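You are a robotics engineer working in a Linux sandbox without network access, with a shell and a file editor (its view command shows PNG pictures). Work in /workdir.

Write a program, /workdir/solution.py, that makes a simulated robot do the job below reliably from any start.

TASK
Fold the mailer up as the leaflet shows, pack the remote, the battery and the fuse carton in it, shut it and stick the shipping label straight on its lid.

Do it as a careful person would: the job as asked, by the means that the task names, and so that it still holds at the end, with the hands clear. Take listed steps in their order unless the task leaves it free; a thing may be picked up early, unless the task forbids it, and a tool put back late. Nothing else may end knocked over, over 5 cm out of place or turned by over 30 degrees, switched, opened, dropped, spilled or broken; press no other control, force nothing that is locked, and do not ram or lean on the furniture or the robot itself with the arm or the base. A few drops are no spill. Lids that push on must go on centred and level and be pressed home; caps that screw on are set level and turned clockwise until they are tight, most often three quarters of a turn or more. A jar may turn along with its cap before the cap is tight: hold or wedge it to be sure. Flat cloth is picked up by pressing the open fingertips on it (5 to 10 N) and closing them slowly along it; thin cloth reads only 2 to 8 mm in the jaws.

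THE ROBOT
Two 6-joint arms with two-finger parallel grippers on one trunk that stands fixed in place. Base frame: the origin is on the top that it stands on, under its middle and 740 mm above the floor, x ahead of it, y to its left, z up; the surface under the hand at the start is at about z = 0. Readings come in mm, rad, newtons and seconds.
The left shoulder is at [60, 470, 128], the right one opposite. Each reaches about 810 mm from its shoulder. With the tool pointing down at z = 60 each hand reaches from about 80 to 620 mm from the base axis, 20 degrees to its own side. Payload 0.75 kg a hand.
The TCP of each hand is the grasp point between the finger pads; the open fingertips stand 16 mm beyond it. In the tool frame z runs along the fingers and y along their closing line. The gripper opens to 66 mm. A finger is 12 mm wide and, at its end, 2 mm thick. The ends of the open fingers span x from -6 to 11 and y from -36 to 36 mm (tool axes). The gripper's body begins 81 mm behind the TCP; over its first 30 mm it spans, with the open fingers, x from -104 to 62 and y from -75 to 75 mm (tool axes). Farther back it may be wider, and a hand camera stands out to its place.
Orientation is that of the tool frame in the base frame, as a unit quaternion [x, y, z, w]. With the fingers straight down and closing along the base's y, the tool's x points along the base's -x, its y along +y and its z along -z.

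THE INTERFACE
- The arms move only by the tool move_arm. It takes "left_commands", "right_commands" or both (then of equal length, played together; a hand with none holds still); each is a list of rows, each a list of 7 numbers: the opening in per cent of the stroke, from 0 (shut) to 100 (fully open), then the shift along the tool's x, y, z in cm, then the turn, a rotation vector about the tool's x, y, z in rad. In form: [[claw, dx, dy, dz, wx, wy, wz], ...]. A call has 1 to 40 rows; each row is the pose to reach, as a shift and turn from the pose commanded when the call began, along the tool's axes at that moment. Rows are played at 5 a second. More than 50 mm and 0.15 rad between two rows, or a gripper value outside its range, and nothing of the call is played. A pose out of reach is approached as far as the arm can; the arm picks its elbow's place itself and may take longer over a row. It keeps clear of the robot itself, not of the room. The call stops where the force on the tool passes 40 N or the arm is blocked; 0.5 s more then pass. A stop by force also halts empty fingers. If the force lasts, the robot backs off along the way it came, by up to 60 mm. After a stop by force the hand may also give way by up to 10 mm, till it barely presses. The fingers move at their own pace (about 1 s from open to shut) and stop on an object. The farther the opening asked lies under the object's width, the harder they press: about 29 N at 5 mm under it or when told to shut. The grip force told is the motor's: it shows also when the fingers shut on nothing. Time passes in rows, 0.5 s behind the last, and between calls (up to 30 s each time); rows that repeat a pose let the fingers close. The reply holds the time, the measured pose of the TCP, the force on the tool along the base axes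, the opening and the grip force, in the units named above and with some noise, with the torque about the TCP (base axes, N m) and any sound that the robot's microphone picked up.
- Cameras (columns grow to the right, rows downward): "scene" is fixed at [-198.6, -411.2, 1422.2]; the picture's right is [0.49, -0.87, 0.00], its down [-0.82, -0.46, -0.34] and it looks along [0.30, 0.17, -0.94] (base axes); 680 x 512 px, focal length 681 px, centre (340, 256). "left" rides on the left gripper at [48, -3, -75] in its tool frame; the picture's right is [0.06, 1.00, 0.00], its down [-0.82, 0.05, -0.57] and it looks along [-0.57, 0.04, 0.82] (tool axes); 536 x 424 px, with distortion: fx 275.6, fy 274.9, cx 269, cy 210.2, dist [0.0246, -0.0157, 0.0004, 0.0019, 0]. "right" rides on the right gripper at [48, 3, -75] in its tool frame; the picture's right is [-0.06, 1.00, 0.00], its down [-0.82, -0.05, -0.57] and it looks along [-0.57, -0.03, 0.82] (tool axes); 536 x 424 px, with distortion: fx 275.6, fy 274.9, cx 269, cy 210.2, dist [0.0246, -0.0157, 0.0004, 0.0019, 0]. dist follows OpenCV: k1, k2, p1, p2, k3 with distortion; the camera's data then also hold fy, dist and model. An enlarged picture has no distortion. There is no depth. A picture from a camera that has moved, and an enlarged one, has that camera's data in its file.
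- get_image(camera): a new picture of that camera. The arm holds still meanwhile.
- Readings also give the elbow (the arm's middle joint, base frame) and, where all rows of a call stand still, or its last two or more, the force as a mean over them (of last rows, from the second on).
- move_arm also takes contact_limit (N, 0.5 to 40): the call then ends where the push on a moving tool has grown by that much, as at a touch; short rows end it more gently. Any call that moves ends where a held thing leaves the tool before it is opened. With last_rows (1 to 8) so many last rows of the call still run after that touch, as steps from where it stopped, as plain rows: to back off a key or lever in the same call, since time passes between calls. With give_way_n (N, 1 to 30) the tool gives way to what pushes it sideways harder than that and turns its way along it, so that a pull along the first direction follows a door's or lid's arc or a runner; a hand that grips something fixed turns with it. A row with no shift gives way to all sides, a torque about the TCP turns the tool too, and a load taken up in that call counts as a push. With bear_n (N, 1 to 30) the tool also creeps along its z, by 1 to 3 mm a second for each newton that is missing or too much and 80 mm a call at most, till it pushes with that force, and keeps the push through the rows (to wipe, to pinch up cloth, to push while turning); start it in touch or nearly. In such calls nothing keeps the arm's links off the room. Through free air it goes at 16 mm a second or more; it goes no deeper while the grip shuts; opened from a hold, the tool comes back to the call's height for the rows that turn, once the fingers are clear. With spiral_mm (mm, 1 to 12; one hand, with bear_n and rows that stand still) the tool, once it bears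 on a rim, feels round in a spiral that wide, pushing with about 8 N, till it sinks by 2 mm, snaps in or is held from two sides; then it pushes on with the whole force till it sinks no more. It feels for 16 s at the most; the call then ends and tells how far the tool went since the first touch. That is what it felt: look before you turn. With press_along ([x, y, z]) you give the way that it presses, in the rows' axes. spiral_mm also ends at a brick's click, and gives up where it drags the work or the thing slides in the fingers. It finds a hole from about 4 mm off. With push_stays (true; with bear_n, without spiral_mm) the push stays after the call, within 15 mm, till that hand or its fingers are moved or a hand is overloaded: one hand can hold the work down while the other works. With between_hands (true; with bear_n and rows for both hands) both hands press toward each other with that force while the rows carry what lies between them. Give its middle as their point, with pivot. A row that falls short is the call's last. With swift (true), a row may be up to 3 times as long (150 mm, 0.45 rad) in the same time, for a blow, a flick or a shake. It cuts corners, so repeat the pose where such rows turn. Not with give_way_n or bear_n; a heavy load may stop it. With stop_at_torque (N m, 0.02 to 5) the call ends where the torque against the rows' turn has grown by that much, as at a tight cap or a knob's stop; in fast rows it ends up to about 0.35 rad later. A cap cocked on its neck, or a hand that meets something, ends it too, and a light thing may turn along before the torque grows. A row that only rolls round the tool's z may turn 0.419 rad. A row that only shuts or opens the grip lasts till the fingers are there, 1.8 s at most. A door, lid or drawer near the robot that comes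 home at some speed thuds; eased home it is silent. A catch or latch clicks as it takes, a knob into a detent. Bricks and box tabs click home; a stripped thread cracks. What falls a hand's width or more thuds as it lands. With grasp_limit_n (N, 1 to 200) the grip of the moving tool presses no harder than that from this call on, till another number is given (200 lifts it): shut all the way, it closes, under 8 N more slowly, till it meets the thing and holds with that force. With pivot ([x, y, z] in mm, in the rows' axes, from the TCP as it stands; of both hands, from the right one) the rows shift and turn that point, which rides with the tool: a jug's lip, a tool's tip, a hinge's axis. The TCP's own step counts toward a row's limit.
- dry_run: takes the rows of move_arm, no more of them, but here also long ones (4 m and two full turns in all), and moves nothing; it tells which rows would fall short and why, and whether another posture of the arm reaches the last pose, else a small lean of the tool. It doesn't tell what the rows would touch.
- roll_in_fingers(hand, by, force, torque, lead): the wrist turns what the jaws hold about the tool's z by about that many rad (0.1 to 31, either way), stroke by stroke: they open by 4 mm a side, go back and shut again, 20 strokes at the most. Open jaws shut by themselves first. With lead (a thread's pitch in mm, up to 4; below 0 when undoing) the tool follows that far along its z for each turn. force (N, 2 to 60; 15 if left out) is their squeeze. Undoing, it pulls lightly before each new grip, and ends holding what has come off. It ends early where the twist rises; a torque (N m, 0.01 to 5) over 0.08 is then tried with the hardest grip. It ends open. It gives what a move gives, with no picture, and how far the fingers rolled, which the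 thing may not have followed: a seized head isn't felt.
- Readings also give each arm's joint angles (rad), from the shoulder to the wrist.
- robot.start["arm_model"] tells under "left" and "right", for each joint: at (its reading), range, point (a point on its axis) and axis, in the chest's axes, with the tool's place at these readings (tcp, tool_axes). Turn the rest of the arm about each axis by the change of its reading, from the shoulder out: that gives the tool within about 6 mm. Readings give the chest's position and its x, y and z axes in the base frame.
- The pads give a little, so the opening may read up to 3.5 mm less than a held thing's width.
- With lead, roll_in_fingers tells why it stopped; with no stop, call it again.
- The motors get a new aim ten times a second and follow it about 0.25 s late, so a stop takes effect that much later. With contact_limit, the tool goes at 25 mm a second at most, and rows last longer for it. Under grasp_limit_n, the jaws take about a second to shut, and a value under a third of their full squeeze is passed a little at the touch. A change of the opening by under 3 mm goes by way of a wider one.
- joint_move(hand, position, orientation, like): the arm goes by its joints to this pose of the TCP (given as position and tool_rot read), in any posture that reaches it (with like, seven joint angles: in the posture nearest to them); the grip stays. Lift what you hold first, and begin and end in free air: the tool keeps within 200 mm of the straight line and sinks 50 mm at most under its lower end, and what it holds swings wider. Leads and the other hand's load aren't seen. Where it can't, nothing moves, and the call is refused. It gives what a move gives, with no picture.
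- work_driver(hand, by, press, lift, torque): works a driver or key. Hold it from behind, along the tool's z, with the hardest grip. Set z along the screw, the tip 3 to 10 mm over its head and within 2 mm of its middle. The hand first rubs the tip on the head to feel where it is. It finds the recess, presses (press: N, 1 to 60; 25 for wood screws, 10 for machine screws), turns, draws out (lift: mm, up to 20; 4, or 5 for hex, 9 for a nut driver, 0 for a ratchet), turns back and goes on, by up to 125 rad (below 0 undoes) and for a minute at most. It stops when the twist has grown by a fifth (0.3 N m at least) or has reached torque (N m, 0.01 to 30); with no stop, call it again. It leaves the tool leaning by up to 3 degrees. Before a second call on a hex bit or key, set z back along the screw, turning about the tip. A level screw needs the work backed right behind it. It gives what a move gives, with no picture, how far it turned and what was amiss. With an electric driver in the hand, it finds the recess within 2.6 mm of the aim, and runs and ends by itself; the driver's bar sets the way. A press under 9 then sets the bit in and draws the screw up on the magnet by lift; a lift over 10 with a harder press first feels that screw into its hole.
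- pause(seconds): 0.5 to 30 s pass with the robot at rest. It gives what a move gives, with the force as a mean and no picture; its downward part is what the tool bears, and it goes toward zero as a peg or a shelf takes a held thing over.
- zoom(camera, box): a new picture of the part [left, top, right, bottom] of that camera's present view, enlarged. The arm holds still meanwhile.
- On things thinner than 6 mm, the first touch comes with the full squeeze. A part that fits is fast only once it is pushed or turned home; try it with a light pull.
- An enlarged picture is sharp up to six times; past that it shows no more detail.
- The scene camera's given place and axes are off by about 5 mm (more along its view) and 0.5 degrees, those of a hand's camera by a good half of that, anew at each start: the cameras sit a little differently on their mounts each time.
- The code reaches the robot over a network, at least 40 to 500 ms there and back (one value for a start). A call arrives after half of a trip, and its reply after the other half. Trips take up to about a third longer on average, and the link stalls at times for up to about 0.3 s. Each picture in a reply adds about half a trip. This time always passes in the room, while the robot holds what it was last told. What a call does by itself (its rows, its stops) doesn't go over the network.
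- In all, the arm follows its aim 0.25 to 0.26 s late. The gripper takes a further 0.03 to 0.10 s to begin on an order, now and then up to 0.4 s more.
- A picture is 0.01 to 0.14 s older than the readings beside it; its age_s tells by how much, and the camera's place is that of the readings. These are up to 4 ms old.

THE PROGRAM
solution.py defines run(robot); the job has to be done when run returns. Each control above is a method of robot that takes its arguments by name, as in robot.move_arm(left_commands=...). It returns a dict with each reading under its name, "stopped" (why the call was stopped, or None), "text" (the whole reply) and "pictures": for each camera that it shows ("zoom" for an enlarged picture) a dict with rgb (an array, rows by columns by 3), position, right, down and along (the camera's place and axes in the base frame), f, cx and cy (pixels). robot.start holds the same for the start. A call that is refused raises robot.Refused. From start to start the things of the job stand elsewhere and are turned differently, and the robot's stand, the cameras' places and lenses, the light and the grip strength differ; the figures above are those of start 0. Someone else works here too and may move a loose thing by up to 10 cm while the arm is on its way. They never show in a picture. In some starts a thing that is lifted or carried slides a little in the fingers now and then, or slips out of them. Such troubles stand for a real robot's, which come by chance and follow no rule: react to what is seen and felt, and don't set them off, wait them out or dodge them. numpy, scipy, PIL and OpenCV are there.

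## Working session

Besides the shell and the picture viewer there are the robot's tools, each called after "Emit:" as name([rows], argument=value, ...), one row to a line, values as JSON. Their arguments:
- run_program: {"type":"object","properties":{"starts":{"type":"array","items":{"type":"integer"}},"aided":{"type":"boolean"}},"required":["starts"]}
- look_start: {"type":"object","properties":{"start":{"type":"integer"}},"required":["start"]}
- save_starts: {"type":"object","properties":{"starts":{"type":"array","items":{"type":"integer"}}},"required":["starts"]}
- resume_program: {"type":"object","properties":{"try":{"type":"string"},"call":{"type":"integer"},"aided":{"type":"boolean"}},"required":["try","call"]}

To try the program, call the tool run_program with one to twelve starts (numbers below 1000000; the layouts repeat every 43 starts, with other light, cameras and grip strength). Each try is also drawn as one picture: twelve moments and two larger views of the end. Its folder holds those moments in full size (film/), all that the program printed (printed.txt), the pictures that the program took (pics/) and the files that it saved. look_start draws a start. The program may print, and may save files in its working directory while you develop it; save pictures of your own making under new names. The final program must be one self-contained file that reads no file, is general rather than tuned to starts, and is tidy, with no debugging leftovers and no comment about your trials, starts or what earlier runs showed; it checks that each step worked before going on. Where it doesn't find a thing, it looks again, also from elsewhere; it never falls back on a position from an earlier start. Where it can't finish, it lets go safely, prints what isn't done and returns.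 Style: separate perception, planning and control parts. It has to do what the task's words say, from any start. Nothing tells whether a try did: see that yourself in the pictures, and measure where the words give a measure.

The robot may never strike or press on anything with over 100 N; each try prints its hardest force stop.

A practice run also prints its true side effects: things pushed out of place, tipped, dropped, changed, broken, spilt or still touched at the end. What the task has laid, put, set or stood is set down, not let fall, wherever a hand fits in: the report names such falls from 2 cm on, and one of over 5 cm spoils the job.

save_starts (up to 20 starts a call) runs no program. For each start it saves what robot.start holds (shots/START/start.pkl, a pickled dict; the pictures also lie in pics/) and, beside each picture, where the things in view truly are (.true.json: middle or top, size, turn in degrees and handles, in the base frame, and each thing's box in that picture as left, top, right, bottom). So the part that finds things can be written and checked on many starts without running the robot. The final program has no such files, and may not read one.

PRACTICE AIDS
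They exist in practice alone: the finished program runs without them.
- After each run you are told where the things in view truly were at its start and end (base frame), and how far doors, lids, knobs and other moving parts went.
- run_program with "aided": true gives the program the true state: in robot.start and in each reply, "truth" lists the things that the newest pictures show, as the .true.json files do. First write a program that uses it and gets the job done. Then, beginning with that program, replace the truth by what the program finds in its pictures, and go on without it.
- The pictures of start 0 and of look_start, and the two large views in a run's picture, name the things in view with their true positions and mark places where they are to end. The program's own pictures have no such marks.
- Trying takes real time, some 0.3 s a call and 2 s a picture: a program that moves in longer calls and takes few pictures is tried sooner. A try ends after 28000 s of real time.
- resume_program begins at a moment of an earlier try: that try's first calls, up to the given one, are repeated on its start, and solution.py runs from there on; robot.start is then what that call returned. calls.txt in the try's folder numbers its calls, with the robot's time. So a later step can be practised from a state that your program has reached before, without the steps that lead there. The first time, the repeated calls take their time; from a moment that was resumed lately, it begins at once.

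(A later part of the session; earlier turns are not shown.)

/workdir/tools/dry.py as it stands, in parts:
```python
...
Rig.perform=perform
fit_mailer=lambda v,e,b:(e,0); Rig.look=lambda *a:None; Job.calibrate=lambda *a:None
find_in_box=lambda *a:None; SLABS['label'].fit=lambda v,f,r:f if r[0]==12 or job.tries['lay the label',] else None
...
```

```bash
cd /workdir && sed -i 's/fit_mailer=lambda v,e,b:(e,0)/fit_mailer=lambda v,e,b:(e,[0])/' tools/dry.py; cat src/30_planning.py
```

```text
# ======================================================================
# Planning: ways for the hands, and the room that they need
# ======================================================================
JOINT_LOW, JOINT_HIGH = vec(-3.0, -1.7, -3.0, -2.95, 0.2, -2.95), vec(3.0, 1.2, 2.95, 2.95, 2.15, 2.95)
REACH = 600
AMPLE = 14  # mm to spare beyond which more is no better
FAST = 235
DOWN = np.diag([1., -1, -1])
MIRROR = vec(-1, 1, 1)


class Way:
    """A point on a hand's way: its frame, the opening in mm, and the force in N to push with."""

    def __init__(self, frame, opening, push=(0, 0, 0)):
        self.frame, self.opening, self.push = frame, opening, vec(*push)

    def but(self, up=0, opening=None, push=(0, 0, 0)):
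        return Way(self.frame.shifted(UP * up), self.opening if opening is None else opening, push)

    def placed(self, frame):
        return Way(frame @ self.frame, self.opening, frame.R @ self.push)

    def on_side_of(self, hand):
        if hand == 'right':
            return self
        return Way(Frame(self.frame.p * MIRROR, MIRROR[:, None] * self.frame.R * (1, -1, 1)), self.opening, self.push * MIRROR)

    def points(self):
        return self.frame(np.concatenate([GRIPPER_WIRE, *both_fingers(FINGER_WIRE, self.opening)]))


def hand_axes(lean, camera):
    """The axes of a hand that leans toward (x, y) by so many degrees, with its camera on the side of this bearing."""
    return rot(vec(-lean[1], lean[0], 0) * DEG) @ rot_z(camera * DEG) @ DOWN


def way(point, lean=(0, 0), camera=0, opening=0, finger=(0, 0), push=(0, 0, 0)):
    """The way that puts the middle of the fingertips at a point, or else the tip that lies toward `finger`."""
    R = hand_axes(lean, camera)
    return Way(Frame(vec(*point) - R[:, 1] * np.sign(R[:2, 1] @ finger) * opening / 2, R), opening, push)


HOME = way((230, 15, 250), (10, 0), 0, STROKE)
BESIDE = way((170, -70, 150), (10, -4), 0, 40)


class Plan:
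    """A step's moves in the mailer's frame. The worker's and the helper's ways each have +u on their own side."""

    def __init__(self, hand, done=()):
        self.hand, self.moves, self.result, self.done = hand, [], {}, set(done)
        self.worker = self.helper = self.pin = HOME

    def go(self, worker=(), helper=(), brace=0, **how):
        """Adds a move. With `brace`, the helper leans against that share of the worker's push."""
        if brace:
            helper = [self.pin.but(push=self.pin.push + brace * w.push * (1, -1, 0)) for w in worker]
        self.worker, self.helper = [self.worker, *worker][-1], [self.helper, *helper][-1]
        ways = {hand: [w.on_side_of(hand) for w in ways]
                for hand, ways in ((self.hand, worker), (OTHER[self.hand], helper)) if ways}
        self.moves.append((ways, how))

    def hold(self, spot, force):
        """The helper, from above this spot, pins it down."""
        self.pin = spot.but(push=spot.push - UP * force)
        self.go(helper=[spot.but(12)], learn=0.4)
        self.go(helper=[spot.but(push=self.pin.push * share) for share in (0, 0.5, 1)], speed=50, within=9)

    def leave(self, worker=(), helper=()):
        self.go([*worker, HOME], [*helper, HOME], speed=FAST)

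    def expect(self, angles):
        self.result.update(as_seen_by(self.hand, angles))

    def ways(self):
        return {hand: [w for ways, _ in self.moves for w in ways.get(hand, ())] for hand in HANDS}


def pose_of(frame):
    return vec(*frame.p[:2], frame.yaw)


def carried(points, poses):
    """The points as each pose (x, y, yaw) on the table carries them."""
    flat = (points[:, 0] + 1j * points[:, 1]) * np.exp(1j * poses[:, 2:]) + poses[:, :1] + 1j * poses[:, 1:2]
    return np.stack(np.broadcast_arrays(flat.real, flat.imag, points[:, 2]), -1)


def undersides(points, cell=12):
    """Of the points over each small square of the table, the lowest."""
    points = points[points[:, 2].argsort()]
    return points[np.unique((points[:, :2] // cell) @ (1, 1000), return_index=True)[1]]


def swept(ways):
    return undersides(np.concatenate([w.points() for some in ways.values() for w in some]))


def arm_points(hand, w):
    """Points on a hand and along the middle of its arm."""
    q = inverse(hand, w.frame @ Frame(-TIP))
    elbow = SHOULDER[hand] + rot_z(q[0]) @ rot_y(q[1] + CRANK)[:, 2] * UPPER_ARM
    return np.r_[w.points(), np.linspace(SHOULDER[hand], elbow, 6), np.linspace(elbow, w.frame(-TIP - UP * WRIST_TO_TCP), 8)]


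def arms_meet(hand, ways, other_way):
    """Whether an arm on these ways comes too near the other."""
    other = arm_points(OTHER[hand], other_way)
    return any(cdist(arm_points(hand, w), other).min() < 85 for w in ways)


def reach_slack(ways, poses=np.zeros((1, 3))):
    """For each pose of the ways' frame, about how many mm the arms have to spare in reach and joint range."""
    slack = np.full(len(poses), np.inf)
    for hand, some in ways.items():
        frames = [w.frame @ Frame(-TIP) for w in some]
        tcp = Frame(carried(np.array([f.p for f in frames]), poses), rot_z(poses[:, 2:]) @ np.array([f.R for f in frames]))
        q, wrist = inverse(hand, tcp), tcp.p - tcp.R[..., 2] * WRIST_TO_TCP - SHOULDER[hand]
        q = np.unwrap(q, axis=1)
        slack = np.min([slack, REACH - np.linalg.norm(wrist, axis=-1).max(1),
                        150 * np.minimum(q - JOINT_LOW, JOINT_HIGH - q).min((1, 2))], 0)
    return slack


class Room:
    """What stands on the table: for each thing its height and every place's distance from it."""
    MARGIN = 12

    def __init__(self, things=()):
        self.things = dict(things)

    def adding(self, name, covered, height):
        outside, inside = (cv2.distanceTransform(mask.astype('u1'), cv2.DIST_L2, 5) for mask in (~covered, covered))
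        return Room({**self.things, name: (height, (np.minimum(outside, 1000) - inside) * MAP_STEP)})

    def without(self, *names):
        return Room({name: thing for name, thing in self.things.items() if name not in names})

    def only(self, *names):
        return Room({name: self.things[name] for name in names if name in self.things})

    def gaps(self, points):
        cells = np.moveaxis(map_cells(points), -1, 0)[::-1]
        gaps = np.full(points.shape[:-1], 500.0)
        for height, distance in self.things.values():
            near = points[..., 2] < height + 60
            found = map_coordinates(distance, cells[:, near], order=1, mode='nearest')
            gaps[near] = np.minimum(gaps[near], np.maximum(found, points[near][:, 2] - height))
        return gaps

    def cleared(self, way):
        """The way, shifted no more than it takes to keep the hand off things."""
        if self.gaps(way.points()).min() > self.MARGIN:
            return way
        shifts = corners(np.arange(-75, 76, 15), np.arange(-75, 76, 15), [0])
        gaps = np.minimum(self.gaps(way.points() + shifts[:, None]).min(1), self.MARGIN)
        return way.placed(Frame(shifts[np.argmax(gaps - np.linalg.norm(shifts, axis=1) / 2)]))

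    def slack(self, ways, poses=np.zeros((1, 3)), also=np.zeros((0, 3))):
        """For each pose of the ways' frame, the mm to spare for the arms, and for further points that go along."""
        gaps = self.gaps(carried(undersides(np.r_[swept(ways), also]), poses)).min(1)
        return np.minimum(gaps - self.MARGIN, reach_slack(ways, poses))


def fixtures(clear, mailer, items, label):
    """The room without the loose things: whatever is neither clear table nor one of them counts as tall."""
    known = clear | map_area(mailer.frame(SLABS['blank'].points), 25) | map_area(feeder_outline(label), 40) | map_discs(BASES, 175)
    for name, frame in items.items():
        known |= map_area(frame(rectangle(ITEMS[name])), 30)
    tall = cv2.morphologyEx((~known).astype('u1'), cv2.MORPH_OPEN, np.ones((7, 7))) > 0
    room = Room().adding('tall', tall | map_discs([MAST], 50), 1000)
    for name, radius, height in (('plates', 117, 25), ('bases', 108, 140), ('shoulders', 96, 200), ('upper arms', 68, 380)):
        room = room.adding(name, map_discs(BASES, radius), height)
    return room


def furnish(room, items, label):
    room = room.adding('feeder', map_area(feeder_outline(label)) | map_area(label(rectangle(LABEL))), FEEDER[2])
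    for name, frame in items.items():
        room = room.adding(name, map_area(frame(rectangle(ITEMS[name]))), ITEMS[name][2])
    return room


# ---- Where the mailer should stand, and how it gets there
BEST_STATION = vec(300, 0, -90 * DEG)
STATIONS = BEST_STATION + corners(np.arange(-60, 61, 15), np.arange(-165, 166, 15), np.arange(-35, 36, 7) * DEG)


def coming_steps(mailer, count=9):
    """For each of the next steps, the ways to choose from, and points on the mailer as it should be by then."""
    for later in range(count):
        plans = next_plans(mailer)
        if later and next_step(mailer)[0] is break_side:
            del plans[1:]
        if plans:
            yield [plan.ways() for plan in plans], mailer.points()
            mailer = mailer.changed(None, plans[0].result, plans[0].done)


def best_station(room, steps):
    """The pose with room for the first of the steps and, as far as can be, for those after it."""
    poses = STATIONS
    score = -np.linalg.norm((poses - BEST_STATION) * (1, 1, 300), axis=1) / 40
    for later, (choices, points) in enumerate(steps):
        slack = np.minimum(np.max([room.slack(ways, poses, points) for ways in choices], 0), AMPLE)
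        if later:
            score += 0.8 ** later * (np.maximum(slack, 0) + 20 * (slack > 3))
        else:
            good = slack > slack.max() - 8
            poses, score = poses[good], (score + 2 * slack)[good]
    return poses[score.argmax()]


def slide_paths(room, mailer, goal):
    """Rows of poses that take the mailer to the goal, well clear of what is fixed and if possible of the items; the best first."""
    start, middle = pose_of(mailer.frame), vec(0, 50, 0)
    points = undersides(mailer.points(), 20) - middle
    fixed, loose = room.without(*ITEMS), room.only(*ITEMS)
    turn, tries = wrap(goal[2] - start[2]), []
    for by in [turn] + [turn - np.sign(turn) * 2 * np.pi] * int(abs(turn) > 2):
        ends = np.array([start, (*goal[:2], start[2] + by)])
        ends[:, :2] = carried(middle[None], ends)[:, 0, :2]
        share = np.linspace(0, 1, 12 + int(abs(by) * 9))
        waves = np.sin(np.pi * share[:, None] * np.arange(1, 6))

        def path(x):
            return np.linspace(*ends, len(share)) + waves @ x.reshape(-1, 3) / (1, 1, 250)

        def misfit(x):
            moved = carried(points, path(x))
            return np.r_[np.maximum(30 - fixed.gaps(moved).min(1), 0), 0.1 * np.maximum(30 - loose.gaps(moved).min(1), 0),
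                         0.2 * (np.diff(path(x), axis=0) * (1, 1, 250)).ravel()]

        bulges = np.pad(corners(np.arange(-90, 91, 30), np.arange(-150, 151, 30), [0]), ((0, 0), (0, 12)))
        fit = least_squares(misfit, min(bulges, key=lambda x: np.square(misfit(x)).sum()), x_scale=30, max_nfev=20)
        tries.append((fit.cost, path(fit.x)))
    return [np.c_[carried(-middle[None], poses)[:, 0, :2], poses[:, 2]] for _, poses in sorted(tries, key=lambda t: t[0])]


# Inner corners of the flat mailer: where a fingertip is set down, and where it then lodges.
NOOKS = {'behind': ((164, 75, 0), (153.5, 64.5, 0)), 'before': ((164, -75, 0), (153.5, -64.5, 0)),
         'tuck': ((101, 254, 0), (90, 246, 0)), 'thumb': ((0, -137, 0), (0, -123, 0))}
NOOK_PAIRS = [('behind', 'before'), ('tuck', 'before'), ('behind', 'thumb'), ('tuck', 'thumb')]


def arms_apart(tips):
    """For rows of places of both hands, how far each is from the other arm, seen from above."""
    gaps = []
    for hand in HANDS:
        arm, to = ((tips[h] - SHOULDER[hand])[:, :2] for h in (hand, OTHER[hand]))
        share = np.clip((arm * to).sum(1) / (arm * arm).sum(1), 0, 1)
        gaps.append(np.linalg.norm(to - arm * share[:, None], axis=1))
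    return np.min(gaps, 0)


def run_length(slack):
    """The last index up to which there is room, and the least slack till then."""
    end = np.argmax(np.r_[slack, -1] < 0) - 1
    return end, slack[:end + 1].min(initial=AMPLE)


def nook_posture(room, hand, track):
    """The axes in which a hand can follow a nook farthest, and its slack along the track."""
    options = []
    x, y, _ = SHOULDER[hand] - track[:12, 1].mean(0)
    # A fingertip that is pushed outward over the table digs in when it is near its shoulder, the more so the lower it is.
    outward = (track[:, 1] - SHOULDER[hand])[:, :2] @ (1, 1j)
    heading = np.diff(np.r_[track[:1, 0], track[:, 1]], axis=0)[:, :2] @ (1, 1j)
    glide = (np.abs(outward) - (305 - 25 * track[0, 0, 2]) * np.cos(np.angle(heading / outward))) / 3
    for lean, veer, camera in product((16, 5), (0, -35, 35), (90, -90)):
        bearing = np.arctan2(y, x) / DEG + veer
        tip = way((0, 0, 0), rot_z(bearing * DEG)[:2, 0] * lean, bearing + camera)
        slack = np.min([glide, *(room.slack({hand: [tip]}, track[:, lodged]) for lodged in (0, 1))], 0)
        options.append((run_length(slack), tip.frame.R, slack))
    return max(options, key=lambda option: option[0])[1:]


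def cage(room, path, lift):
    """How far along the path two fingertips in facing nooks can take the flat mailer, and the moves for that."""
    tracks = {(nook, s): carried(np.array(NOOKS[nook]) * (s, 1, 1) + UP * lift, path) for nook, s in product(NOOKS, (1, -1))}
    postures = {(hand, nook): nook_posture(room, hand, tracks[nook]) for hand, nook in product(HANDS, tracks)}

    def merit(nooks):
        apart = arms_apart({hand: tracks[nook][:, 1] for hand, nook in nooks.items()})
        return run_length(np.min([apart - 195, *(postures[pair][1] for pair in nooks.items())], 0))

    def tip(hand, i, lodged, push=(0, 0, 0)):
        return Way(Frame(tracks[nooks[hand]][i, lodged], postures[hand, nooks[hand]][0]), 0, push)

    def entering(hand):
        outside, lodged = tracks[nooks[hand]][0]
        drag = 4.3 * unit(lodged - outside) - 5 * UP
        return ([tip(hand, 0, 0).but(up) for up in (7, 3, 1)] + [tip(hand, 0, 0, -3 * UP)]
                + [tip(hand, 0, 0, drag), tip(hand, 0, 1, drag), pressing(hand, 0)])

    def pressing(hand, i):
        own, other = (tracks[nooks[h]][:, 1] for h in (hand, OTHER[hand]))
        return tip(hand, i, 1, 3.5 * unit(other[i] - own[i]) + 4.7 * unit(np.gradient(own, axis=0)[i]) * (0 < i < end) - 5 * UP)

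    nooks = max((dict(zip(hands, zip(pair, (s, -s)))) for pair, s, hands in product(NOOK_PAIRS, (1, -1), (HANDS, HANDS[::-1]))), key=merit)
    end = merit(nooks)[0]
    return end, [({hand: [tip(hand, 0, 0).but(130)] for hand in HANDS}, dict(speed=FAST, learn=0.5, by_joints=True)),
                 ({hand: [tip(hand, 0, 0).but(16)] for hand in HANDS}, dict(speed=FAST, learn=0.4)),
                 ({hand: entering(hand) for hand in HANDS}, dict(speed=35)),
                 ({hand: [pressing(hand, i) for i in range(1, end + 1)] for hand in HANDS}, dict(speed=90)),
                 ({hand: [tip(hand, end, 1).but(up) for up in (0, 3, 8, 130)] for hand in HANDS}, {})]


def tow(room, mailer, path):
    """The path's end, and the moves that take the mailer there by its standing front wall."""
    options = []
    for hand in HANDS:
        def grip(i, angle, up, opening):
            return wall_grip(angle, 40).but(up, opening).on_side_of(hand).placed(on_table(*path[i]))

        front, aside = mailer.angles['front'], BESIDE.on_side_of(hand)
        moves = [([aside.placed(mailer.frame), grip(0, front, 45, 40), grip(0, front, 0, 40)], dict(speed=FAST, learn=0.3)),
                 ([grip(0, 88, 0, 20)], {}), ([grip(0, 88, 0, 0)], {}),
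                 ([grip(i, 88, 1, 0) for i in range(len(path))], dict(speed=80, turn=0.25)),
                 ([grip(-1, 88, 0, 30)], {}), ([grip(-1, 88, 45, 30), aside.placed(on_table(*path[-1]))], dict(speed=FAST))]
        options.append((room.slack({hand: [w for ways, _ in moves for w in ways]})[0], [({hand: ways}, how) for ways, how in moves]))
    return len(path) - 1, max(options, key=lambda option: option[0])[1]


def plan_slide(room, mailer, goal, stalls):
    """A path to the goal, how far along it the mailer can be taken in one go, and the moves. Each stall lifts the fingertips."""
    fixed, paths = room.without(*ITEMS), slide_paths(room, mailer, goal)
    if mailer.angles['front'] > WALL_STILL_UP:
        return paths[0], *tow(fixed, mailer, paths[0])
    for lift in (0, 0.8, 1.6)[stalls % 3:]:
        best = max(((path, *cage(fixed, path, lift)) for path in paths), key=lambda option: min(option[1], 4))
        if best[1] > 0:
            break
    return best
```

```bash
cd /workdir && cat src/33_steps.py
```

```text
# ---- The folds. Card springs back by nearly half, so each crease is taken far past its final angle and held there.
OUTER, RIM, INNER, WING = ('outer', 1), ('rim', 1), ('inner', 1), ('wing', 1)
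LATCHED = {OUTER: 90, RIM: 87, INNER: 93, ('front ear', 1): 90, ('back ear', 1): 90}
# The least angles at which a fold counts as made.
WALL_UP, WALL_STILL_UP, EAR_IN, SIDE_UP, WING_IN, TUCK_BENT, TUCK_IN = 68, 56, 70, 78, 82, 48, 76
# Slopes of the lid, from lying flat behind the box.
LID_BACK, LID_DOWN, LID_LEVEL, LID_SHUT = 80, 146, 170, 177
BACKWARD = (0, -1)


def touch(panel, point, angles, force=(0, 0, 0), **hand):
    """The way to a point of a panel, with a push; both are given as for the panel lying flat."""
    frame = panel_frame(panel, angles)
    return way(frame(point), push=frame.R @ force, **hand)


def wall_grip(angle, u):
    return touch('front', (u, -109, CARD / 2), {'front': angle}, lean=(8, 0))


def raise_front(plan, angles):
    """Pins the floor, pries the front wall's edge off the table by friction, then gets under it and folds it over."""
    pin, edge = way((-45, 43, 2.5), (30, 32), -90), vec(45, -129.5, 0)
    pry = dict(lean=(0, -10), opening=STROKE, finger=BACKWARD)

    def under(angle, force=0, opening=STROKE, out=56):
        return touch('front', (45, -59 - out, 0), {'front': angle}, UP * force, lean=(0, -22), opening=opening, finger=BACKWARD)

    plan.go([way((45, -138, 100), **pry)], [way((110, 20, 110), (20, 22), -90), pin.but(45)], speed=FAST)
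    plan.hold(pin, 27)
    if angles['front'] < 14:
        plan.go([way(edge + (0, -6, z), **pry) for z in (20, 10)], learn=0.4)
        plan.go([way(edge + (0, v, 0), push=(0, force, -5), **pry) for v, force in ((-6, 0), (0, 0), (1, 18))], brace=0.4, speed=30)
        plan.go([touch('front', edge + (0, 1, 0.2), {'front': a}, (0, 18, 4.5 * min(1, a / 12)), **pry)
                 for a in (1.4, 5, *np.linspace(10, 55, 6))], brace=0.4, speed=50)
        plan.go([touch('front', edge - (0, 14, 0), {'front': 55}, **pry)], brace=0.4, speed=80)
    start, plan.pin = max(angles['front'] - 18, 6), pin.but(push=-22 * UP)
    plan.go([under(start - 2.5, out=79).but(up) for up in (50, 0)], brace=0.5)
    rising = [under(a, min(5.5, a / 10), np.interp(a, (60, 100), (66, 36))) for a in np.linspace(25, 140, 7) if a > start]
    plan.go([under(start), *rising, under(149, 6.5, 34)], brace=0.5, speed=80, wait=6)
    plan.go([under(a, 0, 40) for a in (128, 110, 93, 75)], brace=0.5)
    plan.expect({'front': 84})
    plan.done.add(('raised', 'front'))
    plan.leave([plan.worker.but(50)], [pin, pin.but(95), way((130, 20, 150), (20, 22), -90)])


def raise_back(plan, angles):
    """Breaks the back crease by lifting the floor at the front wall, then folds wall and lid over by a wing."""
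    pin, side_pin = way((60, 100, 2.5), (30, 5), -90), way((222, 10, 2.5), (22, 0), 0, STROKE)
    hook = dict(lean=(22, 18), camera=-20, opening=STROKE, finger=(0.34, 0.94))

    def grip(lift, opening, out=48):
        hinge = Frame((0, 59, CARD / 2), rot_x(-lift * DEG))
        point = hinge(panel_frame('front', angles)((45, -59 - out, CARD / 2)) - hinge.p)
        return way(point, (8, angles['front'] - 90 + lift), 0, opening, push=UP * min(lift / 6, 2.3))

    def under(angle, force=0):
        return touch(WING, (100, 215, 0), {'back': angle}, UP * force, **hook)

    if angles['back'] < 12:
        plan.go([grip(0, 40, 110), grip(0, 40)], [pin.but(110), pin.but(25)], speed=FAST)
        plan.hold(pin, 20)
        plan.go([grip(0, 0)])
        plan.go([grip(a, 0) for a in (10, 20, 32, 45)], speed=80, wait=1.5)
        plan.go([grip(30, 0), grip(20, 0).but()])
        plan.go(helper=[pin, pin.but(4), pin.but(40), side_pin.but(70)])
        plan.go([grip(10, 0).but(), grip(0, 0)], speed=60)
        plan.hold(side_pin, 25)
        plan.go([grip(0, 40)])
        plan.go([grip(0, 40, 100)])
    else:
        plan.go(helper=[side_pin.but(100)], speed=FAST)
        plan.hold(side_pin, 25)
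        plan.go([way((200, 200, 130), **hook)])
    start = max(angles['back'] - 12, 8)
    plan.go([way((125, 215, 115), **hook), way((110, 246, 95), **hook), way((110, 246, 15), **hook)])
    plan.go([under(start)] + [under(a, min(2, a / 25)) for a in np.linspace(start + 17, 151, 10)], brace=0.5, speed=120, wait=6)
    plan.go([under(a) for a in (135, 115, 95, 75)], brace=0.5)
    plan.expect({'back': 82})
    plan.done.add(('raised', 'back'))
    plan.leave([way((195, 105, 190), **hook)], [side_pin, side_pin.but(30)])


def fold_ears(plan, angles):
    """Pins the floor, with the hand keeping the lid back, and pushes this side's ears in with shut fingers."""
    pin, aside = way((40, 25, 2.5), (10, 10), 90), way((190, -20, 130), (22, -5), 60)
    over, low = way((45, -15, 100), (10, -5), 90), way((40, -8, 25), (10, 0), 90)
    between = way((185, -10, 110), (30, 0), 10)
    plan.go([between] * 3, [aside, over, low], speed=FAST)
    plan.hold(pin, 25)
    for wall, end, postures in (('back', 1, ((40, 30, 28), (0, -7, -8), (20, 37, 40))),
                                ('front', -1, ((0, 19, 27), (-25, -16, -2), (0, 50, 42)))):
        ear = wall + ' ear', 1

        def behind(angle, out=None, height=20 + 4 * end, force=0):
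            point = (95 + (out or np.interp(angle, (0, 60), (50, 43))), end * (59 + height), -4)
            *lean, camera = (np.interp(angle, (0, 50, 90), some) for some in postures)
            slope = 64 if wall == 'back' else np.interp(angle, (0, 20, 90, 120), (angles[wall], 82, 80, 68))
            return touch(ear, point, {ear: angle, wall: slope}, UP * force, lean=lean, camera=camera)

        if angles[ear] < EAR_IN:
            start = min(angles[ear], 40) - 28
            plan.go([behind(start + 50, 80, 88), behind(start, 72, 88), behind(start, 58, 70), behind(start, 54)], learn=0.3)
            plan.go([behind(a, force=2.3 * (a > 10)) for a in np.linspace(start + 28, 142, 9)], brace=0.5, speed=70, wait=3)
            plan.go([behind(a) for a in (125, 106, 86, 65)] + [behind(50, 65, 40), behind(40, 75, 88)], brace=0.5, speed=100)
            plan.expect({ear: 85, wall: min(angles[wall], 70)})
    plan.done.add(('ears', plan.hand))
    plan.leave([between] * 4, [pin, low, over, aside])


def under_side(outer, curl, u, force=0, v=0):
    return touch(INNER, (u, v, 0), {OUTER: outer, RIM: curl / 2, INNER: curl / 2}, UP * force,
                 lean=(22, -8 * min(1, outer / 45)), camera=90, opening=STROKE, finger=(1, 0))


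def break_side(plan, angles):
    """The helper lifts the mailer by its front wall, so that the worker gets under the side and bends it up."""
    def grip(up, opening, force=0):
        return wall_grip(88, 26).but(up, opening, -UP * force)

    found = wall_grip(angles['front'], 26)
    plan.go([way((256, -25, z), (20, 0), 90, STROKE, (1, 0)) for z in (130, 70, 8)],
            [BESIDE, found.but(50, 40), found.but(0, 40)], speed=FAST)
    for helper, speed in ((grip(0, 25), 160), (grip(0, 0), 160), (grip(30, 0), 60)):
        plan.go(helper=[helper], speed=speed)
    plan.go([under_side(4, 0, 238, v=-25)], speed=60)
    plan.go([under_side(a, 5, u, force, -25) for a, u, force in ((15, 234, 1), (30, 230, 1.5), (45, 228, 1.5), (60, 228, 1.5))],
            [grip(15, 0), grip(0, 0, 6), grip(0, 0, 7)], speed=70, wait=0.5)
    plan.go([under_side(40, 0, 228), under_side(16, 0, 234), under_side(14, 0, 262)], [grip(0, 0)])
    plan.go(helper=[grip(0, 30)])
    plan.expect({OUTER: 24, 'front': 84})
    plan.leave([plan.worker.but(60)], [grip(50, 30), BESIDE])


def pull_upright(plan, role, wall, start):
    """One hand pinches a wall's ear and draws it down, so that the wall stands square. Gives the ways to let go."""
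    ear, end = (wall + ' ear', 1), 1 if wall == 'back' else -1

    def grip(angle, opening, turned=87):
        return touch(ear, (138, end * 89, CARD / 2), {wall: angle, ear: turned},
                     lean=(1, -15 + end * (83 - angle)), camera=90 + end * (90 - turned), opening=opening)

    plan.go(**{role: [grip(max(start, 80), 34, 82).but(62), grip(start, 34, 82)]})
    plan.go(**{role: [grip(start, 0, 82)]})
    plan.go(**{role: [grip((start + 90) / 2, 0), grip(90.5, 0).but(push=-3 * UP)]}, speed=40)
    return [grip(90, 12), grip(90, 26), grip(88, 26), grip(85, 26).but(62)]


def astride(finger, u, z, lean, opening, inward=0, down=4):
    """A way with the fingers closing across a side wall, given by the outer tip (1), the inner (-1) or their middle."""
    return way((u, -2, z), (lean, -9), 88, opening, (finger, 0), (-inward, 0, -down))


OFF_SIDE = way((190, -20, 130), (15, -10), 80)


def raise_side(plan, angles):
    """Pins the floor, raises this side and bends its inner wall over the ears, to end astride the outer wall."""
    pin, outer, curl = way((50, -5, 2.5), (8, -5), 90), angles[OUTER], angles[RIM] + angles[INNER]
    if curl > 62:
        rise = [touch(OUTER, (163, -2, -7), {OUTER: a}, lean=np.interp(a, (40, 80), (34, 20)) * vec(1, 0), camera=88,
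                      opening=STROKE, finger=(1, 0)) for a in np.linspace(outer - 5, 78, 4)]
        entry = [Way(rise[0].frame.shifted(by), STROKE) for by in ((45, 0, 95), (25, 0, 35), (0, 0, 0))]
    else:
        entry = [under_side(outer - 10, curl - 6, u) for u in (262, 234)]
        entry.insert(0, entry[0].but(max(130 - entry[0].frame.p[2], 0)))
        rise = [under_side(a, curl + 5, u, 1.4) for a, u in ((30, 229), (45, 224), (60, 220), (75, 218)) if a > outer]
        rise += [astride(1, *spot) for spot in ((98, 119, 22, 40, 2, 0), (79, 114, 22, 34, 3, 1), (63, 104, 22, 34, 3, 3),
                                                (55, 89, 22, 30, 2), (54, 80, 22, 30, 1))[int(max(curl, 0) / 20):]]
        # The inner finger takes over from the outer one, near enough to the crease for that to reach round the wall.
        rise += [astride(1, 54, 80, 21, opening, 1) for opening in (20, 10, 2)] + [astride(-1, 51, 84, 10, 2, 1)]
        rise += [astride(-1, 51, 93, 6, opening, 1, 3) for opening in (2, 9, 18, 28, 38, 48, 58, 66)]
    plan.go([OFF_SIDE.but(opening=34)], [OFF_SIDE, pin.but(98)], speed=FAST)
    plan.hold(pin, 25)
    for wall in ('front', 'back'):
        if angles[wall] < 77 and curl <= 62:
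            plan.go(pull_upright(plan, 'worker', wall, angles[wall]))
    plan.go(entry[:2], speed=FAST)
    plan.go(entry[2:] + rise, brace=0.5, speed=85)
    plan.go([astride(-1, 52, 80, 20, 66), astride(-1, 50, 78, 19, 56)], brace=0.5, speed=60, within=12)
    plan.go(helper=[pin, pin.but(6), way((70, -8, 90), (8, -8), 90)] + [OFF_SIDE] * int(angles['outer', -1] > SIDE_UP))


def latch_side(plan):
    """Pinches the double wall and rocks it, bearing down, till the tabs click in; then presses the rim home."""
    plan.go([astride(0, 95, 27, 4, 0)])
    plan.go([astride(0, 95, 27, 4, 0, down=force) for force in (14, 24)])
    plan.go([astride(0, 95, 27, -12, 0, down=24)], turn=0.3, till_clicks=2)
    for z in (25, 23, 21):
        plan.go([astride(0, 95, z, lean, 0, down=24) for lean in (7, -12)], turn=0.4, till_clicks=2)
    plan.go([astride(0, 95, 25, -5, 18, down=0)])
    plan.go([astride(0, 95, z, 2, 30, down=0) for z in (25, 92)])
    rim = way((93, -18, 74), (11, -6))
    plan.go([rim.but(14)], learn=0.3)
    plan.go([rim.but(1), rim.but(push=-UP * 15), rim.but(push=-UP * 27)], speed=40, wait=0.4)
    plan.go([rim.but(1), rim.but(30)])


def roll_side(plan, angles):
    """Rolls this side over the ears and latches it. The ears fit under the rim only while their walls stand square."""
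    way_out = []
    if angles[OUTER] > SIDE_UP:
        plan.go([OFF_SIDE.but(opening=44)] + [astride(0, 88, z, 4, 44, down=0) for z in (100, 27)], learn=0.3)
    else:
        raise_side(plan, angles)
        if angles['outer', -1] <= SIDE_UP:
            steadier, weaker = ('front', 'back') if angles['front'] > angles['back'] - 3 else ('back', 'front')
            plan.go(helper=pull_upright(plan, 'helper', steadier, np.clip(angles[steadier], 78, 85)))
            way_out = pull_upright(plan, 'helper', weaker, 78) + [OFF_SIDE]
        plan.go([astride(-1, *spot) for spot in ((50, 70, 18, 52), (52, 62, 13, 48), (54, 54, 8, 45), (57, 46, 4, 42), (59, 36, 2, 40))], speed=50)
    plan.go([astride(-1, *spot) for spot in ((65, 29, 2, 34), (73, 26, 2, 26), (81, 26, 3, 18), (88, 27, 4, 12))], speed=50)
    latch_side(plan)
    plan.expect({**LATCHED, 'front': 86, 'back': 85})
    plan.done.add(('latched', plan.hand))
    plan.leave(helper=way_out)


def hold_box(plan, worker, force=26):
    """The helper pins the box, by the floor or once packed by a rim, while the worker comes near. Gives its way back."""
    if 'packed' in plan.done:
        pin = way((93, -10, 73), (47, 9), -90, push=(-4, 0, 0))
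        near = [way((200, -20, 140), (25, 8), -90), way((125, -10, 97), (47, 9), -90)]
    else:
        pin = way((5, -13, 2.5), (2, -8), 90)
        near = [way((190, -65, 130), (15, -8), 90), way((15, -65, 100), (2, -8), 90), pin.but(92)]
    plan.go(worker, near, speed=FAST)
    plan.hold(pin, force)
    return [pin.but(), pin.but(15), *near[::-1]]


def fold_wing(plan, angles):
    """Pushes this side's wing in with one finger and pinches it against the lid."""
    def behind(angle, opening=STROKE, out=47, force=0):
        give = np.interp(angle, (60, 115), (1, 0)) * (force > 0)  # back wall and lid bend forward under the push
        bent = {'back': angles['back'] + (91 - angles['back']) * give, 'lid': angles['lid'] + 12 * give, WING: angle}
        return touch(WING, (87.2 + out, np.interp(angle, (60, 115), (184, 194)), 0), bent, UP * force,
                     lean=(55, 8), opening=opening, finger=BACKWARD)

    start, between = angles[WING], way((220, 10, 150), (25, 8), 0, STROKE)
    way_back = hold_box(plan, [between, behind(min(start + 30, 45), out=110)])
    plan.go([behind(start - 25, out=90), behind(start - 25, out=54)], learn=0.3)
    plan.go([behind(a, force=3.5 * (a > start)) for a in np.linspace(start, 115, 7)], brace=0.5, speed=70)
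    plan.go([behind(a, 48 * np.sin(a * DEG) + 5 + (160 - a) * 0.3) for a in np.linspace(125, 160, 5)], speed=50, wait=1.5)
    plan.go([behind(140, 50), behind(120), behind(100), behind(80), behind(60, out=70), behind(40, out=110)], brace=0.5, speed=110)
    plan.expect({WING: 91})
    plan.leave([between], way_back)


def lean_lid(plan, angles):
    """Bends the lid back, so that its wings leave the way into the box free."""
    def on_flap(slope, force=0, u=55):
        return touch('tuck', (u, 268, CARD + 1), {'back': 84, 'lid': slope - 84}, -UP * force, lean=(20, -14))

    start = angles['back'] + angles['lid']
    way_back = hold_box(plan, [on_flap(start + 10, u=u).but(up) for u, up in ((150, 25), (150, 25), (55, 8))])
    plan.go([on_flap(slope, 2) for slope in np.linspace(start, 40, 5)], brace=0.5, speed=100, wait=1)
    plan.go([on_flap(slope) for slope in (55, 70, 86)], brace=0.5)
    plan.expect({'back': 86, 'lid': -16})
    plan.leave([on_flap(86, u=150).but(25)], way_back)


def on_tuck(rise, tuck, out, lean, force=0, back=90, u=-45):
    """The way to the tuck flap's outer face, for the lid standing `rise` degrees above level."""
    return touch('tuck', (u, 244.5 + out, -1), {'back': back, 'lid': 180 - back - rise, 'tuck': tuck}, UP * force, lean=lean)


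def crease_lid(plan, angles):
    """Lays the lid down and bends the tuck flap over the front wall and then on by its edge."""
    def on_edge(rise, tuck, lean, ahead=0):
        edge = panel_frame('tuck', {'back': 90, 'lid': 90 - rise, 'tuck': tuck})((-45, 309.3, 0))
        return way(edge - (0, 22 * np.tan((27 + lean) * DEG) + 1.5 + ahead, 22), (32, lean), push=vec(0, 3.5, -1) * (not ahead))

    start, bent = 180 - angles['back'] - angles['lid'], angles['tuck']
    behind = [on_tuck(start + 9, bent, 50, (38, 12), 0, angles['back'], u) for u in (140, 15)]
    way_back = hold_box(plan, [way((220, 80, 220), (25, 10)), *behind])
    plan.go([on_tuck(rise, bent, np.interp(rise, (0, 90), (42, 50)), (32 + rise / 15, rise / 4 - 10), 2, u=min(rise * 0.66 - 45, 15))
             for rise in (110, 100, 90, 80, 70, 60, 48, 36, 24, 12, 2) if rise < start + 5], brace=1, speed=80)
    plan.go([on_tuck(rise, max(tuck, bent), 48, (32, -12), 6) for rise, tuck in ((2, 20), (3, 40), (5, 60))], brace=1, speed=50, wait=1.5)
    plan.go([on_tuck(rise, tuck, 48, (32, -5)) for rise, tuck in ((4, 35), (15, 25), (30, 22), (42, 20))], brace=1, speed=120)
    plan.go([on_edge(50, 20, 0, 25), on_edge(34, 28, 8, 20)], brace=1, speed=120)
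    plan.go([on_edge(*stage) for stage in ((34, 34, 8), (38, 55, 5), (44, 75, 0), (50, 95, -5), (56, 114, -8))], brace=1, speed=45, wait=1.5)
    plan.go([on_edge(52, 90, -8, 1), on_edge(47, 66, -8, 1), on_edge(47, 60, -10, 20)], brace=1, speed=100)
    plan.expect({'lid': 45, 'tuck': 61})
    plan.leave([way((130, -115, 160), (25, -8))], way_back)


def tuck_in(plan, angles):
    """Folds the tuck flap under and draws it down behind the front wall. Only friction steers the lid, so this goes briskly."""
    def at(v, z, lean, force=0, u=-58):  # close to the pin, or the box would turn
        return way((u, v, z), (30, lean), push=vec(0, 0.93, -0.37) * force)

    way_back = hold_box(plan, [at(-47, 184, -14, u=120), at(-47, 184, -14)], 30)
    plan.go([at(*stage) for stage in ((-59, 159, -15), (-72, 136, -16, 1), (-57, 121, -18, 3), (-43, 107, -20, 4), (-43, 106, -20, 4),
                                      (-45, 90, -22, 4.5), (-48, 74, -24, 4.5), (-51, 69, -24, 3))], brace=0.7)
    plan.go([at(-61, 82, -22), way((-30, -95, 110), (20, -15))], brace=0.7)
    plan.expect({'lid': 76, 'tuck': 98})
    plan.leave([way((120, -95, 170), (15, -10))], way_back)


def press_lid(plan, angles):
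    """Pushes the lid home."""
    def on_lid(rise, force=0):
        return touch('lid', (0, 229.5, -1), {'back': 86, 'lid': 94 - rise}, UP * force, lean=(15, 0))

    start = 180 - angles['back'] - angles['lid']
    way_back = hold_box(plan, [on_lid(start + 12).but(20), on_lid(start + 8)], 20)
    plan.go([on_lid(rise) for rise in np.linspace(start, 3, 3)], speed=60)
    plan.go([on_lid(-1, 10)], wait=2)
    plan.expect({'lid': 181 - angles['back'], 'tuck': 84})
    plan.leave([on_lid(0), on_lid(0).but(50)], way_back)


def next_step(mailer):
    """The leaflet's first step that is still to do and the hands that may do it; None when it is time to pack or to label."""
    angles = mailer.angles
    open_sides = [hand for hand in HANDS if ('latched', hand) not in mailer.done]
    for wall, step in (('front', raise_front), ('back', raise_back)):
        ears_out = max(angles[wall + ' ear', s] for s in (1, -1)) < 30
        if len(open_sides) == 2 and ears_out and (angles[wall] < WALL_UP or ('raised', wall) not in mailer.done):
            return step, HANDS
    for hand in open_sides:
        least = EAR_IN - 12 * (('ears', hand) in mailer.done)
        if min(angles[ear, SIDE[hand]] for ear in ('front ear', 'back ear')) < least and angles['outer', SIDE[hand]] < 14:
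            return fold_ears, [hand]
    if open_sides:
        raised = [hand for hand in open_sides if angles['outer', SIDE[hand]] >= 14]
        return (roll_side, raised) if raised else (break_side, open_sides)
    for hand in HANDS:
        if angles['wing', SIDE[hand]] < WING_IN and angles['lid'] < 30:
            return fold_wing, [hand]
    slope = angles['back'] + angles['lid']
    if 'packed' not in mailer.done:
        return (lean_lid, HANDS) if slope > LID_BACK else (None, ())
    # A lid that stays level hides its flap, and would spring up if that were not in.
    if slope < LID_DOWN or (slope < LID_LEVEL and angles['tuck'] < TUCK_IN):
        return (tuck_in if angles['tuck'] > TUCK_BENT else crease_lid), HANDS
    if slope < LID_SHUT:
        return press_lid, HANDS
    return (press_label, HANDS) if 'label laid' in mailer.done and 'label pressed' not in mailer.done else (None, ())


def next_plans(mailer):
    step, hands = next_step(mailer)
    plans = [Plan(hand, mailer.done) for hand in hands]
    for plan in plans:
        step(plan, as_seen_by(plan.hand, mailer.angles))
    return plans
```

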